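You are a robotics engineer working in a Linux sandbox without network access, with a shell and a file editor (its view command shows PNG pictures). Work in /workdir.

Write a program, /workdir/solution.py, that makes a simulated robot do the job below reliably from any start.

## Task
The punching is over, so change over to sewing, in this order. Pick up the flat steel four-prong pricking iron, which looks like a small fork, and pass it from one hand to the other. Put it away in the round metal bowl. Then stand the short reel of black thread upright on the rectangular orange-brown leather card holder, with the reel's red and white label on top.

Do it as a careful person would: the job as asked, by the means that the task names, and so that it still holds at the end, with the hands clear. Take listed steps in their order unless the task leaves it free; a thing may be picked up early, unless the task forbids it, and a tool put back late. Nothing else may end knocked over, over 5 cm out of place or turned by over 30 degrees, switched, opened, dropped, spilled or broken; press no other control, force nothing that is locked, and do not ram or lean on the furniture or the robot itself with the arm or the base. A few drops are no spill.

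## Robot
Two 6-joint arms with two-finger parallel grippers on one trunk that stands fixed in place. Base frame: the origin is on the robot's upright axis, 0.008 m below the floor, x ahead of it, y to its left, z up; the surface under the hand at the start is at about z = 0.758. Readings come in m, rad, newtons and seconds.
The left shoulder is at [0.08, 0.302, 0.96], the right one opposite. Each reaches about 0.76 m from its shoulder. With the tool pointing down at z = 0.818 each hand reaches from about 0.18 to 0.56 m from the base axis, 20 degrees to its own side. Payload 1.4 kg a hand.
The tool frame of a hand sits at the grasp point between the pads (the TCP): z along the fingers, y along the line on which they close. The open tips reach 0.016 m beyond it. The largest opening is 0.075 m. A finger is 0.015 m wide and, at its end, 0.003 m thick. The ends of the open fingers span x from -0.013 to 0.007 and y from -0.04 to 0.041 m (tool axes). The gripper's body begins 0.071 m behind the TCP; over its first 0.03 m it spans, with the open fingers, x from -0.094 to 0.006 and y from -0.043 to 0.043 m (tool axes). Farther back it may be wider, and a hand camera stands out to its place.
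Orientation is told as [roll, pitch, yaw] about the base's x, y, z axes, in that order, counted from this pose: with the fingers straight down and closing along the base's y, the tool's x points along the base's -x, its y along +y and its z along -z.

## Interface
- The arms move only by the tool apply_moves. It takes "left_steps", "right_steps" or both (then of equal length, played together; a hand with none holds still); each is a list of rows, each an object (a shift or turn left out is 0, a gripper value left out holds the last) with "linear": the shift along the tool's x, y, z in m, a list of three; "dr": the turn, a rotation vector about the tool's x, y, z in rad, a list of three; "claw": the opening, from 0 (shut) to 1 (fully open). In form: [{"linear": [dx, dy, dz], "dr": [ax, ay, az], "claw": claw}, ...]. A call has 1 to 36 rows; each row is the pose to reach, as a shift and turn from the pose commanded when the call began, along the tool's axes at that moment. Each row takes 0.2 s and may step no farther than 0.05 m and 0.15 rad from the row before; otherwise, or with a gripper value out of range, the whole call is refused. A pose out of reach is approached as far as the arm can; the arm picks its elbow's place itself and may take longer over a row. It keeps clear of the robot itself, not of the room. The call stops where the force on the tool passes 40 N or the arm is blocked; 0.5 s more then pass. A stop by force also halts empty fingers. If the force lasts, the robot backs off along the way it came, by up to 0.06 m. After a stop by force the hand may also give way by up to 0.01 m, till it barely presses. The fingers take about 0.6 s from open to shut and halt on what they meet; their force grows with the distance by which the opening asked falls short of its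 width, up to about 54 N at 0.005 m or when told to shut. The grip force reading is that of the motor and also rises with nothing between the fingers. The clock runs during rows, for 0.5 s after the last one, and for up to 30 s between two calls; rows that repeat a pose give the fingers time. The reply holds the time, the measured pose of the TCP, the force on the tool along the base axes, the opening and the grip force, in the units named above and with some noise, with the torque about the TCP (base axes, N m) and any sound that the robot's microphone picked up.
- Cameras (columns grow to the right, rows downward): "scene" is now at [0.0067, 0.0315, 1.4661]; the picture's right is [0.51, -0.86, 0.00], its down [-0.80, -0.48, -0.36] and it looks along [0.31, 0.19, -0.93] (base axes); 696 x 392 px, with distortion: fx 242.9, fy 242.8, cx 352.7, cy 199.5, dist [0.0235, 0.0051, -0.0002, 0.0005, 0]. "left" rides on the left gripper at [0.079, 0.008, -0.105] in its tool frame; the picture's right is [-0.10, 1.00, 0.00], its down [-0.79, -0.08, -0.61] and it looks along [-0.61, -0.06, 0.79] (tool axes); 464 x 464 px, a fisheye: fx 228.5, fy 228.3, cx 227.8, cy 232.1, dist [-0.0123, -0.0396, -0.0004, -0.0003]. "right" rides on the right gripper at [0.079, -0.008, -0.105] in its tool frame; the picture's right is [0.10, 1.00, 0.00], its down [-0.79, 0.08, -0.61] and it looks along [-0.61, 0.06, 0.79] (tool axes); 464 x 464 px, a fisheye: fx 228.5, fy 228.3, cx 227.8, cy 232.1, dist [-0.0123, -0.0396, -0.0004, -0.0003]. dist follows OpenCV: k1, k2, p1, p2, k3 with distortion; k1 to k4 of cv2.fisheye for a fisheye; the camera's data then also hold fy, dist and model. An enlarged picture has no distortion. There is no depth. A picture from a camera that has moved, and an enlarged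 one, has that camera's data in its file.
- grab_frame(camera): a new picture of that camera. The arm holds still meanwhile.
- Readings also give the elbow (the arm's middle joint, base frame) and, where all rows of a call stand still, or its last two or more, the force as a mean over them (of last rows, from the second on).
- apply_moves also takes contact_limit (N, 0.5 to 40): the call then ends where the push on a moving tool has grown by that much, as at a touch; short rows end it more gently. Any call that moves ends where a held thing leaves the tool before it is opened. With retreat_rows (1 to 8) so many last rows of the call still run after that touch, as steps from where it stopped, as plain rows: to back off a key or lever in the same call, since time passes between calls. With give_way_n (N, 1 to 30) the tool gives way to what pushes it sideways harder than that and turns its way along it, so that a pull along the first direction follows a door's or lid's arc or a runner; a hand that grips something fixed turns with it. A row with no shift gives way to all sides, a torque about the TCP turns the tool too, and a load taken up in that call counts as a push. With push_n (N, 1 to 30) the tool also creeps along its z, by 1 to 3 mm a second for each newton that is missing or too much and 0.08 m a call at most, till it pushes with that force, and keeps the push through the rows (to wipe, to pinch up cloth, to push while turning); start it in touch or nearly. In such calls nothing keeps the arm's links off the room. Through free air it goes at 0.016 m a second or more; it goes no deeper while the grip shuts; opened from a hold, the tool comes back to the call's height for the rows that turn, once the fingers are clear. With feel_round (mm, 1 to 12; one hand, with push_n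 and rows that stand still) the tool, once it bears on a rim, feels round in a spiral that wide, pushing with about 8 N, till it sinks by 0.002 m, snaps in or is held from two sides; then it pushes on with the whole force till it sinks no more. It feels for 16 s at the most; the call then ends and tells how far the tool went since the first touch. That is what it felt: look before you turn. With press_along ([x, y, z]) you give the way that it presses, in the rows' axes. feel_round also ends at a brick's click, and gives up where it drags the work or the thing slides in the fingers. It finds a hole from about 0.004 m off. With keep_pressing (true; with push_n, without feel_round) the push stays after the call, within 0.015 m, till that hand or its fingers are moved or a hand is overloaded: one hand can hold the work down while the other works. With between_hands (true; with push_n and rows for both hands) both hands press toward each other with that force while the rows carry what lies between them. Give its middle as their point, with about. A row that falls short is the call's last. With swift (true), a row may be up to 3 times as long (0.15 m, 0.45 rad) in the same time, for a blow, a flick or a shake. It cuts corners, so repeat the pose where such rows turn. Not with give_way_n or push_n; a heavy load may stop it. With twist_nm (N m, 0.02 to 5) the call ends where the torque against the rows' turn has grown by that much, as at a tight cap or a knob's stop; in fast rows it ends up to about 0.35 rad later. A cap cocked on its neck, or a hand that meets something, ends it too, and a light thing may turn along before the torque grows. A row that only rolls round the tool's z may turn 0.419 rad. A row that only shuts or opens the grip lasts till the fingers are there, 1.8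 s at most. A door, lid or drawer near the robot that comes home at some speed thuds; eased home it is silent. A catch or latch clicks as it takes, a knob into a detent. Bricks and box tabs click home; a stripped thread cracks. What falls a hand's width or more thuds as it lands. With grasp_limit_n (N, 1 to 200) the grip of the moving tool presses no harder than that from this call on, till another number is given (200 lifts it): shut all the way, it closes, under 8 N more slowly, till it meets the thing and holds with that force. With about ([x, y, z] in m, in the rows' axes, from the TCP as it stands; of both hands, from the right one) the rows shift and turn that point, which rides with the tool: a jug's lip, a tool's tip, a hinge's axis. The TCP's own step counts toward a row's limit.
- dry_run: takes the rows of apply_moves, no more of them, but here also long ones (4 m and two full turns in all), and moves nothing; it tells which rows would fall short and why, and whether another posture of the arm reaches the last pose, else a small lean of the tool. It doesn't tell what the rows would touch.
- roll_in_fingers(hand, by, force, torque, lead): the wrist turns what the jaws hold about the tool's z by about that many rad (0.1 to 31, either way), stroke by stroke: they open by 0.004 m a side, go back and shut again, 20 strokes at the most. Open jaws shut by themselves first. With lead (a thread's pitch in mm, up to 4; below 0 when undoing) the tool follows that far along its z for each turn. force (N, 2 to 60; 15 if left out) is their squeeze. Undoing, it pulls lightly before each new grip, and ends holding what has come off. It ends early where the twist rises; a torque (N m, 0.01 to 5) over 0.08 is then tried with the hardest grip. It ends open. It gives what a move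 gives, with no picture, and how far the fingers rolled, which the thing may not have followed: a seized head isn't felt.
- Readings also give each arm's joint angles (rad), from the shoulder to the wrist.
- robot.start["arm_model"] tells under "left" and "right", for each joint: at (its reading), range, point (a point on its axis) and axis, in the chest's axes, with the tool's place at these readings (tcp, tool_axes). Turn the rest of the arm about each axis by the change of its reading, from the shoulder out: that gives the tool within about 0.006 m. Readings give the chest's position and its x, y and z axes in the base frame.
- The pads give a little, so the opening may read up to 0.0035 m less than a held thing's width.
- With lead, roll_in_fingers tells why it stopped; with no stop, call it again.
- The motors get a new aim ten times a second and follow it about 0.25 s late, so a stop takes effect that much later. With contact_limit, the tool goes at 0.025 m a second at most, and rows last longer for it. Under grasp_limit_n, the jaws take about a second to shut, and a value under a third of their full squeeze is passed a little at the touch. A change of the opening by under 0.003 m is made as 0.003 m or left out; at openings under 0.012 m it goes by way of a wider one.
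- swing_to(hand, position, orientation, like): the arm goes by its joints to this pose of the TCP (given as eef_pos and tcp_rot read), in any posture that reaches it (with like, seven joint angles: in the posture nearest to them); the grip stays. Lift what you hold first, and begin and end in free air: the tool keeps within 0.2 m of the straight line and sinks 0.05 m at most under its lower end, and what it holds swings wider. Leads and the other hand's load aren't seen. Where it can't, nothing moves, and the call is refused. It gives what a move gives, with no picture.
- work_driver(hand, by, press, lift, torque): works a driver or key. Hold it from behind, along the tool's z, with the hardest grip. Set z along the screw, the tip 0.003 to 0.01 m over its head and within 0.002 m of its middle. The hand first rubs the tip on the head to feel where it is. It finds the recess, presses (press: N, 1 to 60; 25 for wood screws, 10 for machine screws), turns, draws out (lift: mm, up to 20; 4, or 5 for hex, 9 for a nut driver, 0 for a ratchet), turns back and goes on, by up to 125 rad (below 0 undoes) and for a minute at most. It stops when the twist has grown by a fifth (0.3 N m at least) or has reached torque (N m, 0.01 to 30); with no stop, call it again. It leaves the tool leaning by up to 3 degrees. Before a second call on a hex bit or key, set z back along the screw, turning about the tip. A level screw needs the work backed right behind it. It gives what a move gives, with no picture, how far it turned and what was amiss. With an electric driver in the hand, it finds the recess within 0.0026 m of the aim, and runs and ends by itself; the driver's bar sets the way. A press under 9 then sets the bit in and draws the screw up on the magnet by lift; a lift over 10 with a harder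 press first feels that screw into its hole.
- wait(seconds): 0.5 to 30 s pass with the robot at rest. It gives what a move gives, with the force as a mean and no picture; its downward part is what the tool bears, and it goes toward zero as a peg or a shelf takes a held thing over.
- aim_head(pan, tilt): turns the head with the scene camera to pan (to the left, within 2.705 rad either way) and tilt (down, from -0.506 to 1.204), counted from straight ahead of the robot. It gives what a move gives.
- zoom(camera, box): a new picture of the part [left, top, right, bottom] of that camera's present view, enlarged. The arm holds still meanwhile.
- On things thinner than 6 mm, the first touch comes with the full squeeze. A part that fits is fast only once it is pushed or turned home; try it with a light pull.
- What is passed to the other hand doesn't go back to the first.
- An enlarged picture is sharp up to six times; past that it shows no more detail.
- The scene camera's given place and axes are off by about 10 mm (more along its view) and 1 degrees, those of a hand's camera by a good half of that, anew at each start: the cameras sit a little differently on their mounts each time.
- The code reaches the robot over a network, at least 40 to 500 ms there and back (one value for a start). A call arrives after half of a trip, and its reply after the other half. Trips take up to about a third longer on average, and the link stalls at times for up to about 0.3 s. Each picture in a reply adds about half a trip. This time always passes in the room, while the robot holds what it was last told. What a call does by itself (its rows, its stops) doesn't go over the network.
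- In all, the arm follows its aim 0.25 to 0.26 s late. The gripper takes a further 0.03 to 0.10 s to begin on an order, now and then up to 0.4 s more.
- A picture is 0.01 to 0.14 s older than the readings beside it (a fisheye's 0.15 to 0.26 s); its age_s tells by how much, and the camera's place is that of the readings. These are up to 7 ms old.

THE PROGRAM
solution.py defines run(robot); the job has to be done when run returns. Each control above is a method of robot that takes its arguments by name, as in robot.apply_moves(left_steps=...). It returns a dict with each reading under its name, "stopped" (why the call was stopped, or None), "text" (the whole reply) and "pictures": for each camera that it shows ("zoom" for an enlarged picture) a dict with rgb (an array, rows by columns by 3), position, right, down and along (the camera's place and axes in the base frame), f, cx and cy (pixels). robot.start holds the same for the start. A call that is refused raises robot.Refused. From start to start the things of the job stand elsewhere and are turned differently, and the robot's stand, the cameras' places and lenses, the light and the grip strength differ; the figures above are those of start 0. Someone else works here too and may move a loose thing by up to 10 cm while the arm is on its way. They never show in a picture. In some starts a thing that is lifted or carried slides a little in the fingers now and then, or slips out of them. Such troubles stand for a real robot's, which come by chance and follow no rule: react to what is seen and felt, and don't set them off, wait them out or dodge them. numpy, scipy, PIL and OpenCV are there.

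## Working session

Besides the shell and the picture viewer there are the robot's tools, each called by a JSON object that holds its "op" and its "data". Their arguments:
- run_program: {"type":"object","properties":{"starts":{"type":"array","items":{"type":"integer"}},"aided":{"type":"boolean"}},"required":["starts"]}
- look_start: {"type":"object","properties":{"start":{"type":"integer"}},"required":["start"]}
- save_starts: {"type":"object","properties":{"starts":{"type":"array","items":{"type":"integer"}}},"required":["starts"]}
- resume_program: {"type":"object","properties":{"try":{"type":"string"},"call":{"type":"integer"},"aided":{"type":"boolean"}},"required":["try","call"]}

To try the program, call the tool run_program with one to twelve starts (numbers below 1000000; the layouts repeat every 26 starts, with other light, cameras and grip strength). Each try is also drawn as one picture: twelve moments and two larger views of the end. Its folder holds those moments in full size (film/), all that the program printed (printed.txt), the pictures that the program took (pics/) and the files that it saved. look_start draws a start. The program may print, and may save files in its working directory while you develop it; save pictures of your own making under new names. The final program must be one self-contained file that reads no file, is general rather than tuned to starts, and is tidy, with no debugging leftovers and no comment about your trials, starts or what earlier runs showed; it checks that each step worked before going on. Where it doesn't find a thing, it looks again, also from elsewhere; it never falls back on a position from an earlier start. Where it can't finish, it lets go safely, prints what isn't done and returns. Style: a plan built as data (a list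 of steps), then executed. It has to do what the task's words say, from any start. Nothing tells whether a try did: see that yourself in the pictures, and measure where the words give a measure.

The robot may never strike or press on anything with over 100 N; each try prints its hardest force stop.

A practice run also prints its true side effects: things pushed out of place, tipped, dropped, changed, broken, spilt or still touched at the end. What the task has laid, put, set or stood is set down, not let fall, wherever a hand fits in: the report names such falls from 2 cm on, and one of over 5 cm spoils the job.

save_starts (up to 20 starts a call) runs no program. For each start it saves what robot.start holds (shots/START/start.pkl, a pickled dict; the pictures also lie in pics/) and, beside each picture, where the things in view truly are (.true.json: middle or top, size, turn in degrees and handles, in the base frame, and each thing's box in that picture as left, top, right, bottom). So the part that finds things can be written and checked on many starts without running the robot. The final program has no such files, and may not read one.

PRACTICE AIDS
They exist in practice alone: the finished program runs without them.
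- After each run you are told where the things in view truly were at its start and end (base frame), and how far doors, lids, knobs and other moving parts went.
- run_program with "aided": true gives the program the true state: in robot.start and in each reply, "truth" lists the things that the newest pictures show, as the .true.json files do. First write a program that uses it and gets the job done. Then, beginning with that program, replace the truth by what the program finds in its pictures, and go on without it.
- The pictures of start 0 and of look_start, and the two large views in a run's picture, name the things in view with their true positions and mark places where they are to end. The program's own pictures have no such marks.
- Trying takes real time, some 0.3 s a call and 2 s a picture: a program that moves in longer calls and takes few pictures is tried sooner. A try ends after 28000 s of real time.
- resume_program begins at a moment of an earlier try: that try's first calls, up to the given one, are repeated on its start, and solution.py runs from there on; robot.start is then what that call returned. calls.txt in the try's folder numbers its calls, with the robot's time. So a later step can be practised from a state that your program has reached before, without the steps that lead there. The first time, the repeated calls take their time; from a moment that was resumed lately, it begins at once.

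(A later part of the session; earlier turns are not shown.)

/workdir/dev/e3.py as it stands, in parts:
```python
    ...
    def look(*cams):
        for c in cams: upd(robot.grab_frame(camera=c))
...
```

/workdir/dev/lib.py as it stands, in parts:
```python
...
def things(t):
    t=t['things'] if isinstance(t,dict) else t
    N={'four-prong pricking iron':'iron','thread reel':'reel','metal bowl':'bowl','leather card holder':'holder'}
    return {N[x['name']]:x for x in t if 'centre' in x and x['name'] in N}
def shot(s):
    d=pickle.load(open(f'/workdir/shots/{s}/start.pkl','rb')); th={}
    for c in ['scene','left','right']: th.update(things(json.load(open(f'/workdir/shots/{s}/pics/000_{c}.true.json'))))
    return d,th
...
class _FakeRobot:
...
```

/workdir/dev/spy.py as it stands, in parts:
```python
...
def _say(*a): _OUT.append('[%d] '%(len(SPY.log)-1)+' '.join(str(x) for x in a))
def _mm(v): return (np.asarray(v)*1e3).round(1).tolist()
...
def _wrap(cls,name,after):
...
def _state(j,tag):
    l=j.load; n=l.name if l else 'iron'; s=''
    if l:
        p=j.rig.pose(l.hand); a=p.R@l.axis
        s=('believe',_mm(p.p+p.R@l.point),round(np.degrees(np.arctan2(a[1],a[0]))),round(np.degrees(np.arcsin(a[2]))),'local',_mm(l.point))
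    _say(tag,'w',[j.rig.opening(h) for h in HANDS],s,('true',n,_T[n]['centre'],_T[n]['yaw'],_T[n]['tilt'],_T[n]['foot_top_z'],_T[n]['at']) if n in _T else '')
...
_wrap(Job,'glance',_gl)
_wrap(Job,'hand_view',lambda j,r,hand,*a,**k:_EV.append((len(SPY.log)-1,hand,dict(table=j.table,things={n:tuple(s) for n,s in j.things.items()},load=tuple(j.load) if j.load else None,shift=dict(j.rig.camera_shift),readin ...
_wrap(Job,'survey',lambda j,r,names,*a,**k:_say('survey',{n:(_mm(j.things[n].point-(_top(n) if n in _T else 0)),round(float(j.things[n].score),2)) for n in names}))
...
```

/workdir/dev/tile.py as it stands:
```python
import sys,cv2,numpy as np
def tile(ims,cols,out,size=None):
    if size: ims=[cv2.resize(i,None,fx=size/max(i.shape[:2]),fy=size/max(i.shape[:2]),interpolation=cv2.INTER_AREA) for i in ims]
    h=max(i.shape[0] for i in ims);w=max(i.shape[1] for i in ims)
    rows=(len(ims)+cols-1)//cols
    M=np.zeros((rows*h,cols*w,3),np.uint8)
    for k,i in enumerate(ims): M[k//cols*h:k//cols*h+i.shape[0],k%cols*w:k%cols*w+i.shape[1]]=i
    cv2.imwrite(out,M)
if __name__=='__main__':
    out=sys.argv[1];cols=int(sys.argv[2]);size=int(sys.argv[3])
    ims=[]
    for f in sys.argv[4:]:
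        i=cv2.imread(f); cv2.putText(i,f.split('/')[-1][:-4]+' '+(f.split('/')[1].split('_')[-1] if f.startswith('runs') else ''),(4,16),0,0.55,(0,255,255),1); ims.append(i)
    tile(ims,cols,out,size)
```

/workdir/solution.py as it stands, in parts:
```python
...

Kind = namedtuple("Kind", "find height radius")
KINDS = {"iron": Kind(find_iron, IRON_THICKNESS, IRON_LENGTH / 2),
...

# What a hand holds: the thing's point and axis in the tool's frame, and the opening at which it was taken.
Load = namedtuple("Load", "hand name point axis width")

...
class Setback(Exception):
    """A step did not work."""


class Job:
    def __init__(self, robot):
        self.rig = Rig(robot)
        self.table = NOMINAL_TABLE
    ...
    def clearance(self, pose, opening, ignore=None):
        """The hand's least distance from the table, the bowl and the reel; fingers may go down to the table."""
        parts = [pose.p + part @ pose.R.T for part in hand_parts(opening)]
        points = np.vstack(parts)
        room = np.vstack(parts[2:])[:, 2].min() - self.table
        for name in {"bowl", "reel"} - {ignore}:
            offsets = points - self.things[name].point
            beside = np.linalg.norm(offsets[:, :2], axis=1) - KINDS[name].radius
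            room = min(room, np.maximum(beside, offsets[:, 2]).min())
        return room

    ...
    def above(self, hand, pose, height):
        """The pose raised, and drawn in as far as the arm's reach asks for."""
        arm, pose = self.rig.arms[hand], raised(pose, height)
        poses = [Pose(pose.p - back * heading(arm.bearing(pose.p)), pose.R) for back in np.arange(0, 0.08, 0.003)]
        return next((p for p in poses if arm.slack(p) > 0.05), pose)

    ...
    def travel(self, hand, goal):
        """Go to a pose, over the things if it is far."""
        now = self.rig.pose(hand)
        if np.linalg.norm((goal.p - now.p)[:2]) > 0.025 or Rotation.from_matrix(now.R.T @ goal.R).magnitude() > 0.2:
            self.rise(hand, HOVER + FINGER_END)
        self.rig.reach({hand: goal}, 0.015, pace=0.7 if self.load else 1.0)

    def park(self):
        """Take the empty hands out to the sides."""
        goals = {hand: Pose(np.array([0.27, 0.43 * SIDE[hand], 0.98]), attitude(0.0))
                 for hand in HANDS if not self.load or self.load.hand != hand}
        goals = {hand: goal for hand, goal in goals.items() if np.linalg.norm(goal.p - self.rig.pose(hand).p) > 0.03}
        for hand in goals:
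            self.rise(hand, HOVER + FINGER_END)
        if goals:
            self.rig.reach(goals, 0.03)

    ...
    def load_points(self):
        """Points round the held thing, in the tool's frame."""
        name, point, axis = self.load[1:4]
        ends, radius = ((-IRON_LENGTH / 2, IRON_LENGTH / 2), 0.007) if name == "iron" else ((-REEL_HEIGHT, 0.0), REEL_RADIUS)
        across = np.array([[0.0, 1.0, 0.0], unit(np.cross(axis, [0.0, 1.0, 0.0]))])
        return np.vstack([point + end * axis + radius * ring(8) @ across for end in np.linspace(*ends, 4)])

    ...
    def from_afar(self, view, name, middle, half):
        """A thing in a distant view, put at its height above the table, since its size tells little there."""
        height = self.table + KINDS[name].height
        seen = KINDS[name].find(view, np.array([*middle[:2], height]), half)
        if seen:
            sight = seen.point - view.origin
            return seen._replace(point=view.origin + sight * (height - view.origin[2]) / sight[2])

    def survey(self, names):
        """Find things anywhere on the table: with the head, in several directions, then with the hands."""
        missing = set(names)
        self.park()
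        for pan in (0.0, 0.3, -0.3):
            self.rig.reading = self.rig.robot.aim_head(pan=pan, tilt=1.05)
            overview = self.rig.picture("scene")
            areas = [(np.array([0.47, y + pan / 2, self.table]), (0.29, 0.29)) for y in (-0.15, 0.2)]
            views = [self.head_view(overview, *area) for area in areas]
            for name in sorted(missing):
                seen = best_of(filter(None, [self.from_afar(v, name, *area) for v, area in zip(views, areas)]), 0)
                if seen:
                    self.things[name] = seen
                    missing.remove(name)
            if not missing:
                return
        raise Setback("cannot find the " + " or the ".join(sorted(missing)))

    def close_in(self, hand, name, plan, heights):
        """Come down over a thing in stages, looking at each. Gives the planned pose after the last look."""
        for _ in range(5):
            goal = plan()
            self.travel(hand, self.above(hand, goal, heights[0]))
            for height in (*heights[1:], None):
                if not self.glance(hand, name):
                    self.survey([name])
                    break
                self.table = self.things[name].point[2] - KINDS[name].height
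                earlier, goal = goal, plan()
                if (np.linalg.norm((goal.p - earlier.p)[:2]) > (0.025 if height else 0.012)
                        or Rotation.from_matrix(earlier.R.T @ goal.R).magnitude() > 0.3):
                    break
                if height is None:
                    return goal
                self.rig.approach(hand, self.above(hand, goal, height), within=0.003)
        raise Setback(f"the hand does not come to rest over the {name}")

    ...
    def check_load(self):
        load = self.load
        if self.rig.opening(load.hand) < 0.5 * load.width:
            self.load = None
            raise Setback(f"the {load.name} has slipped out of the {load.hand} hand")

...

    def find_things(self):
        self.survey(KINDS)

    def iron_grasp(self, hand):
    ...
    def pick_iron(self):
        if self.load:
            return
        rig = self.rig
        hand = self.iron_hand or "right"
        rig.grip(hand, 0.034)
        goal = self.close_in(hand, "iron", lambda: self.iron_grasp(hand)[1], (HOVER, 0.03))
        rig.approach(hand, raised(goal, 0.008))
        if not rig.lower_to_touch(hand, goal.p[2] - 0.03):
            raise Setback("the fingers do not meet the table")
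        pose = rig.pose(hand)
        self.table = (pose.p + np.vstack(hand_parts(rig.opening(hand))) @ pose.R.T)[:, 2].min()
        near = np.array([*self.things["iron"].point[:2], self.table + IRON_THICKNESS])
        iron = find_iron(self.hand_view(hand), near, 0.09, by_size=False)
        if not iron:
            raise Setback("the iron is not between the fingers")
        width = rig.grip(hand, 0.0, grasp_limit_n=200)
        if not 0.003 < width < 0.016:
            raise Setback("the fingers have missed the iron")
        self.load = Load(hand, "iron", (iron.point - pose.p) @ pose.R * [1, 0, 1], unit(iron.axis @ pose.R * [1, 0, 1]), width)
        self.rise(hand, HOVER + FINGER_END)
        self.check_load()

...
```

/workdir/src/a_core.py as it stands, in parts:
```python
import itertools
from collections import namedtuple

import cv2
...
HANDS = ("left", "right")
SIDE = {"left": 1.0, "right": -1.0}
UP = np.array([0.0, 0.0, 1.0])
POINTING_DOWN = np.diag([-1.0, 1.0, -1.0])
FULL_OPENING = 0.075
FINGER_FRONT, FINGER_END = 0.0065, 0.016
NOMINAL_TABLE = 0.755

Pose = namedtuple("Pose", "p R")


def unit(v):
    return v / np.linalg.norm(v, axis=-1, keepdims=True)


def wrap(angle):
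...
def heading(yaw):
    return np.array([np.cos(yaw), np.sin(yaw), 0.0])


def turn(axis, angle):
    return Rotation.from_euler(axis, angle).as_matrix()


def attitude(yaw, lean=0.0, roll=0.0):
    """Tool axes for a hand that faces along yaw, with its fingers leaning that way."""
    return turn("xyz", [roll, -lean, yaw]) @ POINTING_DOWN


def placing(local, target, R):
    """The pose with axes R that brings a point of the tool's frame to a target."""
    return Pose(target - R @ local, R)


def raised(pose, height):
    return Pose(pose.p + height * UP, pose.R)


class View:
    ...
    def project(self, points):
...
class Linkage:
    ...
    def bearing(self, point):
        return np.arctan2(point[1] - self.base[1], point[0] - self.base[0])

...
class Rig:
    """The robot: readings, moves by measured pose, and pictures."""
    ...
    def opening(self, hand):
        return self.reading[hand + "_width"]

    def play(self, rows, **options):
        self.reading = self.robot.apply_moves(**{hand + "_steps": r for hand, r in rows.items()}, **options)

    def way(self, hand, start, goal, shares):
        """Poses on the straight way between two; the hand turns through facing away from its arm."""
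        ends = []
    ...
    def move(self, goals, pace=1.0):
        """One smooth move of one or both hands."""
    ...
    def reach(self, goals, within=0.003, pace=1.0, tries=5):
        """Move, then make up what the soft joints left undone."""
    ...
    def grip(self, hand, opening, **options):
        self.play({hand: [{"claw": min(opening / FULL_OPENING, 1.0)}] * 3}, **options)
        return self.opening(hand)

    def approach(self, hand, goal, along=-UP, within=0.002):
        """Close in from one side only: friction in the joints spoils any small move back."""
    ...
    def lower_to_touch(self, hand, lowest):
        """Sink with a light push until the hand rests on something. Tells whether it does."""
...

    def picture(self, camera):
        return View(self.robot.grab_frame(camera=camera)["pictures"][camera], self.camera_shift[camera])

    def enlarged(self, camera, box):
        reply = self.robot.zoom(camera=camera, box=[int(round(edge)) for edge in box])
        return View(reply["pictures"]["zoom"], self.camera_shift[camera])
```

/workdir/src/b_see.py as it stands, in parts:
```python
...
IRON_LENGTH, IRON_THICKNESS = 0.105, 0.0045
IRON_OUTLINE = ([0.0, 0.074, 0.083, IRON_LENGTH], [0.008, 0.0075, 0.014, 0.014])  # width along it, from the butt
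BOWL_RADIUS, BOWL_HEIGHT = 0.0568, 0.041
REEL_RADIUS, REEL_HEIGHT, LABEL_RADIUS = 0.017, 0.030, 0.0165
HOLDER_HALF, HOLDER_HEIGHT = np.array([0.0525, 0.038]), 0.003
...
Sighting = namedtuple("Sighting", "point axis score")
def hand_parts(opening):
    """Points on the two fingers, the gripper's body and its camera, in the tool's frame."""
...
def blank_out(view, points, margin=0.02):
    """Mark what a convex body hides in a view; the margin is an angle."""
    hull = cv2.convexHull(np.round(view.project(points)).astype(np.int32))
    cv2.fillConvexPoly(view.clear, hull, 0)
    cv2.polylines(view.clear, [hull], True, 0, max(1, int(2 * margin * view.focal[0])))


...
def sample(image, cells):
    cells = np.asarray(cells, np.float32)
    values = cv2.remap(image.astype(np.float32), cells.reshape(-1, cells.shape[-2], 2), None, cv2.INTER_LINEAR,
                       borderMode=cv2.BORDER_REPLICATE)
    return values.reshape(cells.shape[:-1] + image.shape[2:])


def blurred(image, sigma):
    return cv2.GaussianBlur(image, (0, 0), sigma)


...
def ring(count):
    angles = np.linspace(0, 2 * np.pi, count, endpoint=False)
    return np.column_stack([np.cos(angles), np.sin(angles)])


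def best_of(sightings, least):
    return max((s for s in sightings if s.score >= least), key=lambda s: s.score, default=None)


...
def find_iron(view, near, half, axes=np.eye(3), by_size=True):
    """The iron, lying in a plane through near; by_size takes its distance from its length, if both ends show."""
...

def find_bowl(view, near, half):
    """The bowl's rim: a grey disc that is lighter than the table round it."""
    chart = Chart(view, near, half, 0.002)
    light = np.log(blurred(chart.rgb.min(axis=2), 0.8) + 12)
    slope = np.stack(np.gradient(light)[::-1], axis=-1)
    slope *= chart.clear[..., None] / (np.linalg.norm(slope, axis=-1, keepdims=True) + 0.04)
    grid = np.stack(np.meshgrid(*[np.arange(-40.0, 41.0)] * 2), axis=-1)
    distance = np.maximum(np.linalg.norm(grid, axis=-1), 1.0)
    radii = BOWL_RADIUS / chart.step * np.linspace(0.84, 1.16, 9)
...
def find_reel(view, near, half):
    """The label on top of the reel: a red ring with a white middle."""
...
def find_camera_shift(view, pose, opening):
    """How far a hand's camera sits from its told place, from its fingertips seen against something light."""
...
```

View /workdir/dev/v.png

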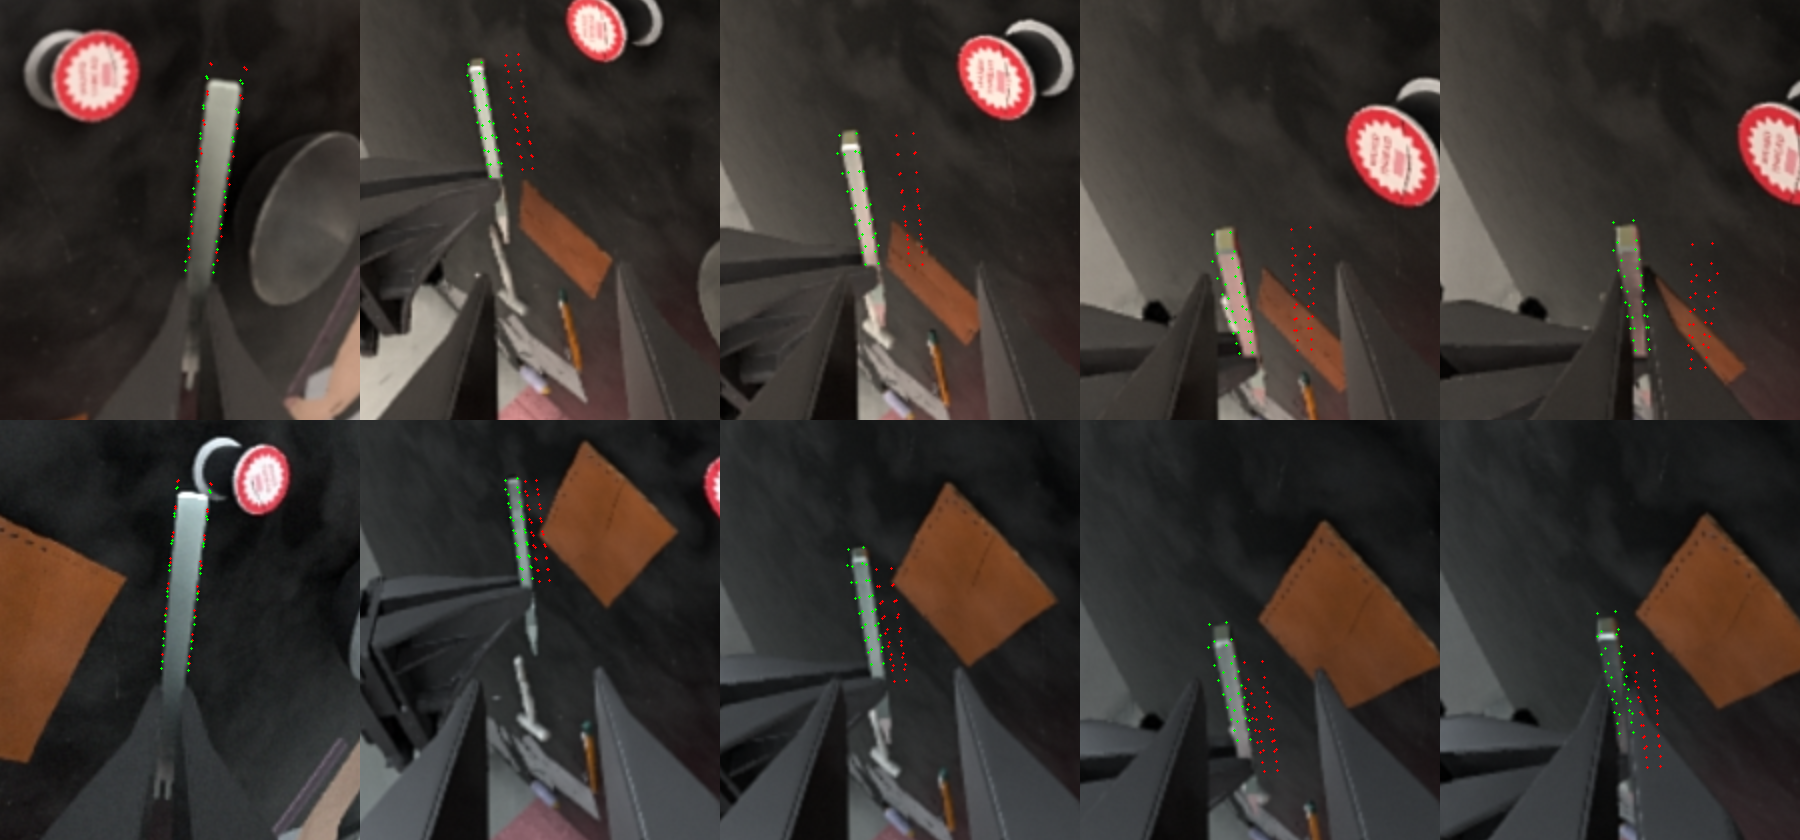

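```bash
cd /workdir && python - <<'EOF'
s=open('src/a_core.py').read()
s=s.replace('''import itertools
from collections import namedtuple
''','''"""Change over from punching to sewing.

One hand picks up the pricking iron and passes it to the other, which lays it in the bowl; then the reel
is stood on the card holder, label up. The head's camera finds the things, the hands' cameras guide each
approach, and the table and the holder are met by touch. PLAN, at the end, lists the steps.
"""
import itertools
from collections import Counter, namedtuple
''')
s=s.replace('''Pose = namedtuple("Pose", "p R")

''','''Pose = namedtuple("Pose", "p R")


class Setback(Exception):
    """A step did not work."""

''')
s=s.replace('''SIDE = {"left": 1.0, "right": -1.0}
UP = np.array([0.0, 0.0, 1.0])
''','''OTHER = {"left": "right", "right": "left"}
SIDE = {"left": 1.0, "right": -1.0}
UP = np.array([0.0, 0.0, 1.0])
JAW_LINE = np.array([0.0, 1.0, 0.0])
''')
s=s.replace('''for hand, r in rows.items()}, **options)
''','''for hand, r in rows.items()}, **options)
        if self.reading["stopped"]:
            raise Setback(f"the move was stopped ({self.reading['stopped']})")
''')
s=s.replace('''def raised(pose, height):''','''def carried(pose, local):
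    """Where points of the tool's frame are at a pose."""
    return pose.p + local @ pose.R.T


def raised(pose, height):''')
open('src/a_core.py','w').write(s)

s=open('src/b_see.py').read()
s=s.replace('''def find_bowl(''','''def find_cover(before, after, line, finger, shifts):
    """The shift of a finger's points that best explains which part of a bright line it has come to hide."""
    pixels = after.project(line)
    earlier, later = (sample(blurred(view.rgb.min(axis=2), 1.0), pixels) + 15 for view in (before, after))

    def fit(shift):
        hull = cv2.convexHull(after.project(finger + shift).astype(np.float32))
        hidden = [cv2.pointPolygonTest(hull, tuple(pixel), False) > 0 for pixel in pixels]
        return (0.75 - later / earlier)[hidden].sum() - 20 * np.linalg.norm(shift)

    return max(shifts, key=fit)


def find_bowl(''',1)
open('src/b_see.py','w').write(s)
EOF
cat > src/c_job.py <<'EOF'


# ---------------------------------------------------------------- the job

Kind = namedtuple("Kind", "find height radius")
KINDS = {"iron": Kind(find_iron, IRON_THICKNESS, IRON_LENGTH / 2),
         "bowl": Kind(find_bowl, BOWL_HEIGHT, BOWL_RADIUS),
         "reel": Kind(find_reel, REEL_HEIGHT, REEL_RADIUS),
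         "holder": Kind(find_holder, HOLDER_HEIGHT, np.linalg.norm(HOLDER_HALF))}

# What a hand holds: the thing's point and axis in the tool's frame, and the opening at which it was taken.
Load = namedtuple("Load", "hand name point axis width")
Option = namedtuple("Option", "cost pose")

TIP_SEAT = np.array([0.001, 0.0, FINGER_END - IRON_THICKNESS])  # the iron's top, pinched off the table
PAD_SEAT = np.array([-0.003, 0.0, 0.0])  # the middle of the pads
PASS_SEAT = np.array([-0.003, 0.0, 0.003])  # the iron in the hand that takes it over
IN_JAWS = np.array([1.0, 0.0, 1.0])  # shutting the jaws centres a thing between them
IRON_OPENING, PASS_OPENING, BOWL_OPENING, REEL_OPENING = 0.034, 0.04, 0.02, 0.066
HOVER = 0.08
UNFIT = 100.0  # from this cost on, a pose will not do


def cheapest(options):
    return min(options, key=lambda option: option[0])


class Job:
    def __init__(self, robot):
        self.rig = Rig(robot)
        self.table = NOMINAL_TABLE
        self.things = {}
        self.load = None
        self.taker = None  # the hand that the iron has been passed to

    # ---- room to move

    def clearance(self, pose, opening, ignore=None):
        """The hand's least distance from the table, the bowl and the reel; fingers may go down to the table."""
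        parts = [carried(pose, part) for part in hand_parts(opening)]
        points = np.vstack(parts)
        room = np.vstack(parts[2:])[:, 2].min() - self.table
        for name in {"bowl", "reel"} - {ignore}:
            offsets = points - self.things[name].point
            beside = np.linalg.norm(offsets[:, :2], axis=1) - KINDS[name].radius
            room = min(room, np.maximum(beside, offsets[:, 2]).min())
        return room

    def strain(self, hand, pose, opening, ignore=None):
        """A cost that grows near the arm's limits and near things."""
        slack = min(self.rig.arms[hand].slack(raised(pose, height)) for height in (0.0, 0.02))
        if slack < 0.03:
            return UNFIT * (2 - slack)
        room = self.clearance(pose, opening, ignore)
        return UNFIT * (room < 0.004) + 30 * max(0.3 - slack, 0) ** 2 + 6000 * max(0.028 - room, 0) ** 2

    def easiest(self, hand, options, opening, ignore=None):
        return cheapest(Option(cost + self.strain(hand, pose, opening, ignore), pose) for cost, pose in options)

    def free_spots(self):
        """Places on the table in front of the robot, each with a cost for what lies near it."""
        for x, y in itertools.product((0.33, 0.37, 0.41), np.arange(-0.2, 0.21, 0.05)):
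            gaps = [np.linalg.norm(thing.point[:2] - [x, y]) - KINDS[name].radius
                    for name, thing in self.things.items() if name != self.load.name]
            yield abs(y) + sum(200 * max(0.08 - gap, 0) ** 2 for gap in gaps), np.array([x, y, self.table])

    def above(self, hand, pose, height):
        """The pose raised, and drawn in as far as the arm's reach asks for."""
        arm, pose = self.rig.arms[hand], raised(pose, height)
        poses = [Pose(pose.p - back * heading(arm.bearing(pose.p)), pose.R) for back in np.arange(0, 0.08, 0.003)]
        return next((p for p in poses if arm.slack(p) > 0.05), pose)

    def rise(self, hand, height=HOVER + FINGER_END):
        pose = self.rig.pose(hand)
        if pose.p[2] < self.table + height - 0.012:
            self.rig.reach({hand: self.above(hand, pose, self.table + height - pose.p[2])}, 0.012, pace=0.7)

    def back_out(self, hand):
        pose = self.rig.pose(hand)
        self.rig.reach({hand: Pose(carried(pose, np.array([0.0, 0.0, -0.05])), pose.R)}, 0.012, pace=0.6)

    def travel(self, hand, goal):
        """Go to a pose, over the things if it is far."""
        now = self.rig.pose(hand)
        if np.linalg.norm((goal.p - now.p)[:2]) > 0.025 or Rotation.from_matrix(now.R.T @ goal.R).magnitude() > 0.2:
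            self.rise(hand)
        self.rig.reach({hand: goal}, 0.015, pace=0.7 if self.load else 1.0)

    def empty_hands(self):
        return [hand for hand in HANDS if not self.load or self.load.hand != hand]

    def park(self):
        """Take the empty hands out to the sides."""
        goals = {hand: Pose(np.array([0.27, 0.43 * SIDE[hand], 0.98]), attitude(0.0)) for hand in self.empty_hands()}
        goals = {hand: goal for hand, goal in goals.items() if np.linalg.norm(goal.p - self.rig.pose(hand).p) > 0.03}
        for hand in goals:
            self.rise(hand)
        if goals:
            self.rig.reach(goals, 0.03)

    # ---- what is held

    def check_load(self):
        load = self.load
        if load and self.rig.opening(load.hand) < 0.4 * load.width:
            self.load = None
            raise Setback(f"the {load.name} has slipped out of the {load.hand} hand")

    def free_end(self):
        """The way along the held iron toward the camera's side, and how far the fingers sit that way."""
        way = self.load.axis * np.sign(self.load.axis[0])
        return way, (TIP_SEAT - self.load.point) @ way

    def iron_sections(self):
        """Corners of the held iron's cross-sections, from its free end inward, in the base frame."""
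        load, (way, gripped) = self.load, self.free_end()
        wide, thick = JAW_LINE, np.cross(way, JAW_LINE)
        if load.width < IRON_THICKNESS:
            wide, thick = thick, wide
        sections = []
        for place in np.linspace(IRON_LENGTH / 2, min(gripped + 0.015, 0.01), 8):
            width = np.interp(IRON_LENGTH / 2 + place * way @ load.axis, *IRON_OUTLINE)
            sections.append([load.point + place * way + a * width * wide + b * IRON_THICKNESS * thick
                             for a, b in itertools.product((-0.5, 0.5), repeat=2)])
        return carried(self.rig.pose(load.hand), np.array(sections))

    def load_points(self):
        """Points round the held thing, in the tool's frame."""
        name, point, axis = self.load[1:4]
        ends, radius = (np.array([-0.5, 0.5]) * IRON_LENGTH, 0.007) if name == "iron" else ((-REEL_HEIGHT, 0.0), REEL_RADIUS)
        across = np.array([JAW_LINE, unit(np.cross(axis, JAW_LINE))])
        return np.vstack([point + end * axis + radius * ring(8) @ across for end in np.linspace(*ends, 4)])

    def look_at_load(self):
        """See whether the held thing has slid in the fingers."""
        self.check_load()
        load = self.load
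        view, pose = self.rig.picture(load.hand), self.rig.pose(load.hand)
        if load.name == "iron":
            seen = find_held_iron(view, self.iron_sections())
            slide = seen and seen.point @ pose.R
        else:
            seen = find_reel(view, carried(pose, load.point), 0.05)
            slide = seen and (seen.point - pose.p) @ pose.R - load.point
        if seen and abs(slide[1]) < 0.005:
            self.load = load._replace(point=load.point + slide * IN_JAWS)

    # ---- looking

    def hand_view(self, hand):
        """A hand camera's picture, with what the hand and its load hide marked."""
        view, pose = self.rig.picture(hand), self.rig.pose(hand)
        rows, columns = np.indices(view.clear.shape)
        view.clear[np.hypot(rows - rows.mean(), columns - columns.mean()) > 0.48 * len(rows)] = 0
        held = [] if hand in self.empty_hands() else [self.load_points()]
        for part in hand_parts(self.rig.opening(hand))[:3] + held:
            blank_out(view, carried(pose, part))
        return view

    def glance(self, hand, name):
        """Look for a thing with a hand's camera, where it was and round about."""
        view, kind = self.hand_view(hand), KINDS[name]
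        seen = kind.find(view, self.things[name].point, kind.radius + 0.15)
        if seen:
            self.things[name] = seen = kind.find(view, seen.point, kind.radius + 0.035) or seen
            self.table = seen.point[2] - kind.height
        return seen

    def lookouts(self):
        """Batches of views of the table, each with the middle of its part: from the head, then from the hands."""
        for pan in (0.0, 0.3, -0.3):
            self.rig.aim_head(pan, 1.05)
            overview, batch = self.rig.picture("scene"), []
            for y in (-0.15, 0.2):
                middle = np.array([0.47, y + pan / 2, self.table])
                corners = middle + np.array(list(itertools.product((-0.29, 0.29), (-0.29, 0.29), [0.0])))
                pixels = np.clip(overview.project(corners), 0, overview.rgb.shape[1::-1])
                batch.append((self.rig.enlarged("scene", [*pixels.min(axis=0), *pixels.max(axis=0)]), middle))
            yield batch
        for hand in self.empty_hands():
            for x, y in ((0.36, 0.25), (0.52, 0.25), (0.52, 0.05), (0.36, 0.05))[:2 if self.load else 4]:
                middle = np.array([x, y * SIDE[hand], self.table])
                self.travel(hand, Pose(middle + 0.2 * UP, attitude(self.rig.arms[hand].bearing(middle), 0.55)))
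                yield [(self.hand_view(hand), middle)]
            self.park()

    def from_afar(self, name, view, middle):
        """A thing in a distant view, put at its height above the table, since its size tells little there."""
        height = self.table + KINDS[name].height
        seen = KINDS[name].find(view, np.array([*middle[:2], height]), 0.29)
        if not seen:
            return None
        sight = seen.point - view.origin
        return seen._replace(point=view.origin + sight * (height - view.origin[2]) / sight[2])

    def survey(self, names):
        """Find things anywhere on the table."""
        missing = set(names)
        self.park()
        for batch in self.lookouts():
            for name in sorted(missing):
                seen = best_of(filter(None, [self.from_afar(name, *lookout) for lookout in batch]), 0.0)
                if seen:
                    self.things[name] = seen
                    missing.remove(name)
            if not missing:
                return self.park()
        raise Setback("cannot find the " + " or the ".join(sorted(missing)))

    def close_in(self, hand, name, plan, heights):
        """Come down over a thing in stages, looking at each. Gives the planned pose after the last look."""
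        for _ in range(5):
            goal = plan().pose
            self.travel(hand, self.above(hand, goal, heights[0]))
            for height in (*heights[1:], None):
                self.check_load()
                if not self.glance(hand, name):
                    self.rise(hand, 0.14)
                    if not self.glance(hand, name):
                        self.survey([name])
                    break
                earlier, (cost, goal) = goal, plan()
                if cost >= UNFIT:
                    raise OutOfReach(f"the {hand} hand has no way to the {name}")
                if (np.linalg.norm((goal.p - earlier.p)[:2]) > (0.012 if height is None else 0.025)
                        or Rotation.from_matrix(earlier.R.T @ goal.R).magnitude() > 0.35):
                    break
                if height is None:
                    return goal
                self.rig.approach(hand, self.above(hand, goal, height), within=0.003)
        raise Setback(f"the hand does not come to rest over the {name}")

    # ---- getting ready

    def calibrate_cameras(self):
        pending = list(HANDS)
        for yaw, lean in ((0.0, 1.2), (-0.4, 1.3), (0.4, 1.3)):
            self.rig.move({hand: Pose(np.array([0.42, 0.33 * SIDE[hand], 1.0]), attitude(yaw * SIDE[hand], lean))
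                           for hand in pending})
            self.rig.play({hand: [{"claw": 1.0}] * 2 for hand in pending})
            for hand in list(pending):
                view = self.rig.enlarged(hand, [140, 100, 320, 280])
                shift = find_camera_shift(view, self.rig.pose(hand), self.rig.opening(hand))
                if shift is not None:
                    self.rig.camera_shift[hand] = self.rig.camera_shift[hand] + shift
                    pending.remove(hand)
            if not pending:
                return

    def find_things(self):
        self.survey(KINDS)

    # ---- the iron

    def iron_grasp(self, hand):
        """Where to pinch the iron's handle; before the pass, a long end is left free on the camera's side."""
        iron, options = self.things["iron"], []
        for way, offset, cost in ((-iron.axis, 0.032, 0.0), (iron.axis, 0.010, 0.3)):
            target = iron.point + (0.0 if self.taker else offset) * way
            for lean, roll in itertools.product(np.arange(-0.15, 0.6, 0.05), (0.0, -0.12, 0.12, -0.24, 0.24)):
                pose = placing(TIP_SEAT, target, attitude(np.arctan2(way[1], way[0]), lean, roll))
                options.append(Option(cost + 3 * abs(lean) + 8 * abs(roll), pose))
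        return self.easiest(hand, options, IRON_OPENING)

    def pick_iron(self):
        if self.load:
            return
        rig, bowl = self.rig, self.things["bowl"].point
        hand = self.taker or min(HANDS, key=lambda giver: self.iron_grasp(giver).cost
                                 + 20 * np.linalg.norm(bowl - rig.arms[OTHER[giver]].base))
        rig.grip(hand, IRON_OPENING)
        goal = self.close_in(hand, "iron", lambda: self.iron_grasp(hand), (HOVER, 0.03))
        rig.approach(hand, raised(goal, 0.008))
        if not rig.lower_to_touch(hand, goal.p[2] - 0.03):
            raise Setback("the fingers do not meet the table")
        pose, meant = rig.pose(hand), self.things["iron"]
        self.table = carried(pose, np.vstack(hand_parts(rig.opening(hand))))[:, 2].min()
        near = np.array([*meant.point[:2], self.table + IRON_THICKNESS])
        iron = find_iron(self.hand_view(hand), near, 0.09, by_size=False)
        if not iron or np.linalg.norm(iron.point - near) > 0.015 or abs(iron.axis @ meant.axis) < 0.95:
            raise Setback("the iron is not between the fingers")
        width = rig.grip(hand, 0.0, grasp_limit_n=200)
        if not 0.003 < width < 0.016:
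            raise Setback("the fingers have missed the iron")
        middle = iron.point - IRON_THICKNESS / 2 * UP
        self.load = Load(hand, "iron", (middle - pose.p) @ pose.R * IN_JAWS, unit(meant.axis @ pose.R * IN_JAWS), width)
        self.rise(hand)
        self.look_at_load()

    def offered_point(self):
        """The point of the held iron that the other hand is to take, in the holding tool's frame."""
        way, gripped = self.free_end()
        return self.load.point + max(gripped + 0.035, 0.0) * way

    def meeting(self):
        """Poses of the giving and the taking hand, at right angles, and the way in which the taker closes in."""
        giver, way = self.load.hand, self.free_end()[0]
        side, options = -SIDE[giver], []
        for (cost, spot), yaw in itertools.product(self.free_spots(), (0.0, -0.2, 0.2)):
            frame, spot = attitude(yaw, 0.0, 0.7 * side), spot + 0.09 * UP
            give = placing(self.offered_point(), spot, frame @ turn("y", np.arctan2(way[2], way[0])))
            take = placing(PASS_SEAT, spot, frame @ turn("x", side * np.pi / 2) @ turn("y", -0.44))
            cost += abs(yaw) + self.strain(giver, give, PASS_OPENING) + self.strain(OTHER[giver], take, PASS_OPENING)
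            options.append((cost, give, take, -side * frame[:, 1]))
        return cheapest(options)[1:]

    def iron_offset(self, taker, offset, unhidden=None):
        """How far the offered iron is, for the taker, from where the giver's readings put it.

        The taker's camera tells that across its line of sight. Given the giver's view of the unhidden
        iron, the part that the taker's finger now hides tells it along that line.
        """
        rig, giver = self.rig, self.load.hand
        view, sections = rig.picture(taker), self.iron_sections()
        seen = find_held_iron(view, sections + offset)
        if not seen:
            raise Setback(f"the {taker} hand does not see the offered iron")
        offset = offset + seen.point
        if unhidden:
            sight = unit(sections[0].mean(axis=0) + offset - view.origin)
            finger = carried(rig.pose(taker), hand_parts(rig.opening(taker))[HANDS.index(taker)]) - offset
            line = np.linspace(*sections[[0, -1]].mean(axis=1), 60)[3:]
            offset -= find_cover(unhidden, rig.picture(giver), line, finger, np.outer(np.arange(-0.025, 0.025, 0.001), sight))
        return offset

    def pass_iron(self):
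        if self.taker:
            return
        rig, giver, taker = self.rig, self.load.hand, OTHER[self.load.hand]
        give, take, inward = self.meeting()
        rig.grip(taker, PASS_OPENING)
        self.travel(giver, give)
        self.travel(taker, Pose(take.p - 0.08 * inward, take.R))
        self.look_at_load()
        unhidden, offset = rig.picture(giver), np.zeros(3)
        for stage, gap in enumerate((0.04, 0.0, 0.0, 0.0, 0.0)):
            self.check_load()
            offset = self.iron_offset(taker, offset, unhidden if stage > 1 else None)
            target = carried(rig.pose(giver), self.offered_point()) + offset - gap * inward
            if stage > 1 and np.linalg.norm(target - carried(rig.pose(taker), PASS_SEAT)) < 0.003 + 0.001 * stage:
                break
            rig.approach(taker, placing(PASS_SEAT, target, take.R), inward)
        else:
            raise Setback(f"the {taker} hand does not get its fingers round the iron")
        width = rig.grip(taker, 0.0, grasp_limit_n=200)
        if not 0.002 < width < 0.009:
            raise Setback(f"the {taker} hand has missed the iron")
        give, take = rig.pose(giver), rig.pose(taker)
        self.load = Load(taker, "iron", (carried(give, self.load.point) + offset - take.p) @ take.R * IN_JAWS,
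                         unit(give.R @ self.load.axis @ take.R * IN_JAWS), min(width, 0.004))
        self.taker = taker
        rig.grip(giver, 0.026)
        self.back_out(giver)
        self.park()
        self.look_at_load()

    def bowl_pose(self):
        """Where to let the iron go: just clear of the bowl, sloping as it will lie in it."""
        load, rim, options = self.load, self.things["bowl"].point, []
        ahead = self.rig.arms[load.hand].bearing(rim)
        for aside, lean in itertools.product((0.0, -0.3, 0.3, -0.6, 0.6), np.arange(-0.3, 0.75, 0.03)):
            R = attitude(ahead + aside, lean)
            axis = R @ load.axis
            pose = placing(load.point, rim + 0.035 * axis[2] * axis * [1, 1, 0] - 0.003 * UP, R)
            options.append(Option(abs(aside) + abs(lean) + 8 * abs(abs(axis[2]) - 0.26), pose))
        return self.easiest(load.hand, options, BOWL_OPENING, "bowl")

    def stow_iron(self):
        rig, hand = self.rig, self.load.hand
        goal = self.close_in(hand, "bowl", self.bowl_pose, (0.06, 0.03, 0.012))
        rig.approach(hand, goal)
        self.check_load()
        rig.grip(hand, BOWL_OPENING)
        self.load = None
        self.rise(hand, 0.11)
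        rig.grip(hand, FULL_OPENING)
        self.glance(hand, "bowl")

    # ---- the reel

    def reel_pose(self, hand, top, lean, seat=PAD_SEAT):
        """The best way round to have the middle of an upright reel's top at a point."""
        ahead = self.rig.arms[hand].bearing(top)
        options = [Option(0.5 * abs(aside), placing(seat, top, attitude(ahead + aside, lean)))
                   for aside in np.arange(-1.2, 1.21, 0.15)]
        return self.easiest(hand, options, REEL_OPENING, "reel")

    def holder_pose(self, hand, lean, seat=PAD_SEAT):
        """Where to stand the reel: in the holder's middle, or a little short of it at the end of the reach."""
        middle, options = self.things["holder"].point + REEL_HEIGHT * UP, []
        for short in (0.0, 0.006, 0.012):
            top = middle - short * heading(self.rig.arms[hand].bearing(middle))
            cost, pose = self.reel_pose(hand, top, lean, seat)
            options.append(Option(cost + 80 * short, pose))
        return cheapest(options)

    def pick_reel(self):
        if self.load:
            return
        rig = self.rig
        self.survey(["reel", "holder"])
        _, hand, lean = min((self.reel_pose(hand, self.things["reel"].point, lean).cost + 2 * abs(lean - 0.4)
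                             + self.holder_pose(hand, lean).cost, hand, lean)
                            for hand in HANDS for lean in np.arange(0.1, 0.85, 0.06))
        rig.grip(hand, REEL_OPENING)
        self.close_in(hand, "reel", lambda: self.reel_pose(hand, self.things["reel"].point, lean), (HOVER, 0.035, 0.0))
        pose = rig.pose(hand)
        width = rig.grip(hand, 0.0, grasp_limit_n=30)
        if not 0.025 < width < 0.038:
            raise Setback("the fingers have missed the reel")
        self.load = Load(hand, "reel", (self.things["reel"].point - pose.p) @ pose.R * IN_JAWS, UP @ pose.R, width)
        self.rise(hand)
        self.look_at_load()

    def set_down(self, goal):
        """Lower the held thing until it rests, let go and lift the hand off."""
        rig, hand = self.rig, self.load.hand
        rig.approach(hand, raised(goal, 0.01))
        if not rig.lower_to_touch(hand, goal.p[2] - 0.03):
            raise Setback(f"the {self.load.name} does not come to rest")
        self.check_load()
        rig.grip(hand, self.load.width + 0.03)
        self.load = None
        self.rise(hand, 0.11)

    def stand_reel(self):
        hand, lean = self.load.hand, np.arcsin(-self.load.axis[0])
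        self.set_down(self.close_in(hand, "holder", lambda: self.holder_pose(hand, lean, self.load.point), (0.06, 0.03, 0.014)))
        self.glance(hand, "reel")

    def check_reel(self):
        self.survey(["reel", "holder"])
        holder = self.things["holder"]
        offset = (self.things["reel"].point - holder.point) @ np.column_stack([holder.axis, np.cross(UP, holder.axis)])
        if (np.abs(offset) > HOLDER_HALF - REEL_RADIUS).any():
            raise Setback("the reel does not stand well within the holder")

    # ---- after a setback

    def recover(self):
        """Find out whether anything is still held, and open the empty hands and draw them back."""
        self.rig.settle()
        if self.load and self.rig.opening(self.load.hand) < 0.4 * self.load.width:
            self.load = None
        for hand in self.empty_hands():
            if self.rig.pose(hand).p[2] < self.table + 0.15:
                self.rig.grip(hand, self.rig.opening(hand) + 0.02)
                self.back_out(hand)
        self.park()

    def let_go(self):
        """Set down whatever is held on a free place."""
        load = self.load
        if load:
            way = self.free_end()[0] if load.name == "iron" else np.cross(load.axis, JAW_LINE)
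            lean, options = -np.arctan2(way[2], way[0]), []
            for cost, spot in self.free_spots():
                R = attitude(self.rig.arms[load.hand].bearing(spot), lean)
                options.append(Option(cost, placing(load.point, spot + KINDS[load.name].height * UP, R)))
            goal = self.easiest(load.hand, options, load.width + 0.03, load.name).pose
            self.travel(load.hand, self.above(load.hand, goal, HOVER))
            self.set_down(goal)
        self.park()


# ---------------------------------------------------------------- the plan

# back: how many steps to go back after a setback. A step that is already done does nothing.
Step = namedtuple("Step", "aim do back")
PLAN = [
    Step("calibrate the hands' cameras", Job.calibrate_cameras, 0),
    Step("find the things", Job.find_things, 0),
    Step("pick up the pricking iron", Job.pick_iron, 1),
    Step("pass the iron to the other hand", Job.pass_iron, 2),
    Step("put the iron in the bowl", Job.stow_iron, 3),
    Step("pick up the reel", Job.pick_reel, 0),
    Step("stand the reel on the card holder", Job.stand_reel, 1),
    Step("clear the hands and check the reel", Job.check_reel, 2),
]
TRIES = 5


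def run(robot):
    job, index, setbacks, shaken = Job(robot), 0, Counter(), False
    while index < len(PLAN) and max(setbacks.values(), default=0) < TRIES:
        step = PLAN[index]
        try:
            if shaken:
                job.recover()
            shaken = False
            step.do(job)
            index += 1
        except (Setback, robot.Refused) as trouble:
            print(f"Trying to {step.aim}: {trouble}.")
            setbacks[step.aim] += 1
            index -= 0 if shaken else step.back
            shaken = True
    if index < len(PLAN):
        try:
            job.recover()
            job.let_go()
        except (Setback, robot.Refused) as trouble:
            print(f"Trying to let go: {trouble}.")
        print("Not done: " + "; ".join(step.aim for step in PLAN[index:]) + ".")
EOF
python - <<'EOF'
s=open('/workdir/src/a_core.py').read()
s=s.replace('''    """A step did not work."""
''','''    """A step did not work."""


class OutOfReach(Setback):
    """The chosen hand cannot get to its goal."""
''')
s=s.replace('''    def picture(self, camera):''','''    def settle(self):
        self.reading = self.robot.wait(seconds=1.0)

    def aim_head(self, pan, tilt):
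        self.reading = self.robot.aim_head(pan=pan, tilt=tilt)

    def picture(self, camera):''')
open('/workdir/src/a_core.py','w').write(s)
s=open('/workdir/src/c_job.py').read()
s=s.replace('''    def find_things(self):
        self.survey(KINDS)''','''    def find_things(self):
        if not self.load:
            self.survey(KINDS)''')
open('/workdir/src/c_job.py','w').write(s)
s=open('/workdir/dev/spy.py').read()
s=s.replace('''_wrap(Job,'hand_view',lambda j,r,hand,*a,**k:_EV.append((len(SPY.log)-1,hand,dict(''','''_J=[]
_wrap(Job,'__init__',lambda j,r,*a:_J.append(j))
_wrap(Job,'look_at_load',lambda j,r:_state(j,'load'))
_wrap(Job,'iron_offset',lambda j,r,t,*a:_say('offset',_mm(r@j.rig.pose(t).R),'seat',_mm((carried(j.rig.pose(j.load.hand),j.offered_point())+r-j.rig.pose(t).p)@j.rig.pose(t).R),'giver',_mm(j.rig.pose(j.load.hand).p)))
_fh=find_held_iron
def find_held_iron(*a,**k):
    r=_fh(*a,**k); _say('  held','MISS' if r is None else (_mm(r.point),round(r.score,2))); return r
_wrap(Rig,'picture',lambda g,r,hand:_ev(_J[0],hand))
_ev=(lambda j,hand:_EV.append((len(SPY.log)-1,hand,dict(''')
open('/workdir/dev/spy.py','w').write(s)
EOF
cd /workdir; python - <<'EOF'
import pickle
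L=pickle.load(open('runs/008_start1/log.pkl','rb'))
print([k for k in L[28][2]]); print(L[28][2]['text'])
EOF
cat > dev/feas.py <<'EOF'
exec(open('/workdir/dev/lib.py').read())
for s in range(26):
    d,th=shot(s)
    if len(th)<4: print(s,'incomplete',list(th)); 
    j=Job(_FakeRobot(d))
    for n,x in th.items(): j.things[n]=Sighting(top(x),-heading(np.radians(x['yaw'])),1)
    if len(th)<4:
        if s+26<40:
            for n,x in shot(s+26)[1].items(): j.things[n]=Sighting(top(x),-heading(np.radians(x['yaw'])),1)
        if len(j.things)<4: continue
    j.table=th['iron']['foot_top_z'][0] if 'iron' in th else th['bowl']['foot_top_z'][0]
    t=time.time()
    g={h:j.iron_grasp(h) for h in HANDS}
    hand=min(HANDS,key=lambda h:g[h].cost+20*np.linalg.norm(j.things['bowl'].point-j.rig.arms[OTHER[h]].base))
    p=g[hand].pose; iron=j.things['iron']
    j.load=Load(hand,'iron',(iron.point-p.p)@p.R,iron.axis@p.R,.005)
    give,take,inw=j.meeting(); tk=OTHER[hand]
    sl=(j.rig.arms[hand].slack(give),j.rig.arms[tk].slack(take),j.rig.arms[tk].slack(Pose(take.p-.08*inw,take.R)))
    ax0=j.load.axis[0]
    j.load=Load(tk,'iron',(carried(give,j.load.point)-take.p)@take.R,give.R@j.load.axis@take.R,.004)
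    b=j.bowl_pose(); j.load=None
    c,h,lean=min((j.reel_pose(h,j.things['reel'].point,l).cost+2*abs(l-.4)+j.holder_pose(h,l).cost,h,l) for h in HANDS for l in np.arange(.1,.85,.06))
    hp=j.holder_pose(h,lean)
    eul=lambda R:np.degrees(Rotation.from_matrix(R@POINTING_DOWN).as_euler('xyz')).round()
    print(s,hand[0],'%.1f/%.1f'%(g['left'].cost,g['right'].cost),eul(p.R),'prongs' if ax0>0 else 'butt','meet',(take.p*1e3).round(),np.round(sl,2).tolist(),'bowl %.1f'%b.cost,eul(b.pose.R),'reel %.1f'%c,h[0],eul(hp.pose.R),'slack %.2f room %.0f'%(j.rig.arms[h].slack(hp.pose),1e3*j.clearance(hp.pose,.066,'reel')),'%.1fs'%(time.time()-t))
EOF
python dev/feas.py
```

```text
['stopped', 'text', 'taken', 'truth', 'pictures']
taken
0 r 0.3/0.3 [ 0.  0. 91.] butt meet [326.   1. 849.] [0.93, 0.53, 0.5] bowl 0.2 [  0. -10.  12.] reel 0.0 l [  0. -23. -25.] slack 1.14 room 73 0.5s
1 r 1.5/0.3 [  0.   0. -26.] butt meet [406. -99. 837.] [0.82, 1.02, 0.96] bowl 0.2 [  0. -10. -23.] reel 0.2 r [  0. -26.  24.] slack 0.28 room 65 0.4s
2 r 2.4/0.3 [ 0.  0. 72.] butt meet [ 326. -149.  846.] [0.84, 0.88, 0.84] bowl 0.2 [ -0. -10. -10.] reel 0.0 l [  0. -23. -42.] slack 1.07 room 73 0.5s
3 r 292.5/0.3 [ 0.  0. 26.] butt meet [326.   1. 838.] [0.93, 0.53, 0.48] bowl 0.2 [  0. -10. -21.] reel 0.5 r [ -0. -37.  24.] slack 0.41 room 42 0.4s
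4 r 3.8/0.0 [ 0.  0. 77.] prongs meet [326.   1. 834.] [0.93, 0.52, 0.47] bowl 0.2 [  0. -10. -18.] reel 0.0 r [ -0. -23.  36.] slack 0.41 room 72 0.5s
5 r 211.0/0.3 [ 0.  0. 35.] butt meet [326.  51. 834.] [0.97, 0.42, 0.43] bowl 0.2 [  0. -10. -23.] reel 0.0 l [ -0. -23. -49.] slack 1.05 room 72 0.5s
6 r 336.1/0.7 [  0. -11. -21.] prongs meet [366.   1. 843.] [1.05, 0.67, 0.63] bowl 0.2 [ -0. -10. -25.] reel 0.0 r [  0. -23.  26.] slack 1.20 room 72 0.5s
7 r 216.6/0.3 [  0.   0. -32.] butt meet [326.   1. 836.] [0.93, 0.52, 0.47] bowl 0.2 [  0. -10. -26.] reel 0.2 r [  0. -23.  21.] slack 1.17 room 73 0.4s
8 r 0.6/0.0 [  0.   0. -29.] prongs meet [326. -49. 845.] [0.89, 0.66, 0.57] bowl 0.2 [  0. -10. -18.] reel 0.0 r [  0. -23.  22.] slack 0.54 room 72 0.4s
9 r 217.4/0.3 [0. 0. 5.] butt meet [326.  51. 849.] [0.97, 0.43, 0.46] bowl 0.2 [  0. -10. -18.] reel 0.1 r [  0. -26.  29.] slack 0.38 room 64 0.4s
10 r 202.3/0.3 [ 0.  0. 12.] butt meet [326.   1. 837.] [0.93, 0.52, 0.47] bowl 0.2 [  0. -10. -29.] reel 0.4 r [  0. -33.  24.] slack 0.43 room 49 0.4s
11 r 237.7/0.0 [  0.   0. 105.] prongs meet [326.   1. 842.] [0.93, 0.53, 0.48] bowl 0.2 [  0. -10. -24.] reel 0.0 r [  0. -23.  26.] slack 1.10 room 73 0.5s
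12 r 0.3/0.3 [ 0.  0. 46.] butt meet [326.   1. 832.] [0.93, 0.52, 0.47] bowl 0.2 [ -0. -10. -22.] reel 0.6 r [  0. -37.  29.] slack 0.29 room 41 0.4s
13 r 1.0/0.0 [ 0.  0. 73.] prongs meet [326.   1. 838.] [0.93, 0.53, 0.48] bowl 0.2 [  0. -10. -26.] reel 0.0 r [ -0. -23.  13.] slack 1.23 room 73 0.4s
14 r 2.6/0.0 [ 0.  0. 21.] prongs meet [326.  51. 831.] [0.97, 0.42, 0.42] bowl 0.2 [  0. -10. -30.] reel 3.0 l [ -0. -47. -50.] slack 0.22 room 18 0.4s
15 r 3.6/0.0 [0. 0. 5.] prongs meet [326.   1. 844.] [0.93, 0.53, 0.49] bowl 0.4 [  0. -10. -30.] reel 0.0 r [ -0. -23.   8.] slack 0.66 room 73 0.4s
16 r 248.3/0.0 [  0.   0. -54.] prongs meet [326.  51. 835.] [0.97, 0.42, 0.43] bowl 0.2 [  0. -10. -10.] reel 0.1 r [  0. -23.  31.] slack 0.27 room 73 0.5s
17 r 204.6/0.0 [  0.   0. -47.] prongs meet [326.   1. 834.] [0.93, 0.52, 0.47] bowl 0.2 [  0. -10. -22.] reel 2.0 r [  0. -40.  29.] slack 0.95 room 34 0.4s
18 r 0.3/0.0 [ 0.  0. 95.] prongs meet [326.   1. 841.] [0.93, 0.53, 0.48] bowl 0.2 [ -0. -10.  -7.] reel 0.0 r [  0. -23.  25.] slack 0.65 room 73 0.5s
19 r 392.6/0.5 [ 0. -3. 40.] butt meet [326. -49. 839.] [0.92, 0.66, 0.56] bowl 0.2 [  0. -10. -15.] reel 0.4 r [ -0. -33.  23.] slack 0.31 room 50 0.4s
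20 r 260.3/0.0 [  0.   0. -72.] prongs meet [326.   1. 849.] [0.93, 0.53, 0.5] bowl 0.2 [  0. -10. -13.] reel 0.1 r [  0. -26.  25.] slack 0.36 room 64 0.4s
21 r 275.9/0.0 [   0.    0. -107.] prongs meet [326.   1. 850.] [0.93, 0.53, 0.5] bowl 0.2 [  0. -10. -15.] reel 0.2 r [  0. -23.  34.] slack 1.07 room 72 0.5s
22 r 249.2/0.3 [ 0.  0. 20.] butt meet [326.   1. 836.] [0.93, 0.52, 0.47] bowl 0.2 [  0. -10. -27.] reel 0.6 r [  0. -40.  19.] slack 0.36 room 33 0.4s
23 r 1.7/0.0 [  0.   0. 133.] prongs meet [326. -49. 847.] [0.89, 0.66, 0.57] bowl 0.2 [ -0. -10. -34.] reel 0.1 r [  0. -26.  16.] slack 0.42 room 65 0.4s
24 r 1.7/0.0 [  0.   0. -98.] prongs meet [326.   1. 834.] [0.93, 0.52, 0.47] bowl 0.2 [  0. -10. -30.] reel 0.0 l [ -0. -23. -43.] slack 0.77 room 31 0.5s
25 r 221.3/0.3 [ 0.  0. 23.] butt meet [326.   1. 839.] [0.93, 0.53, 0.48] bowl 0.2 [ -0. -10. -25.] reel 0.0 r [  0. -23.  29.] slack 1.09 room 73 0.5s
```

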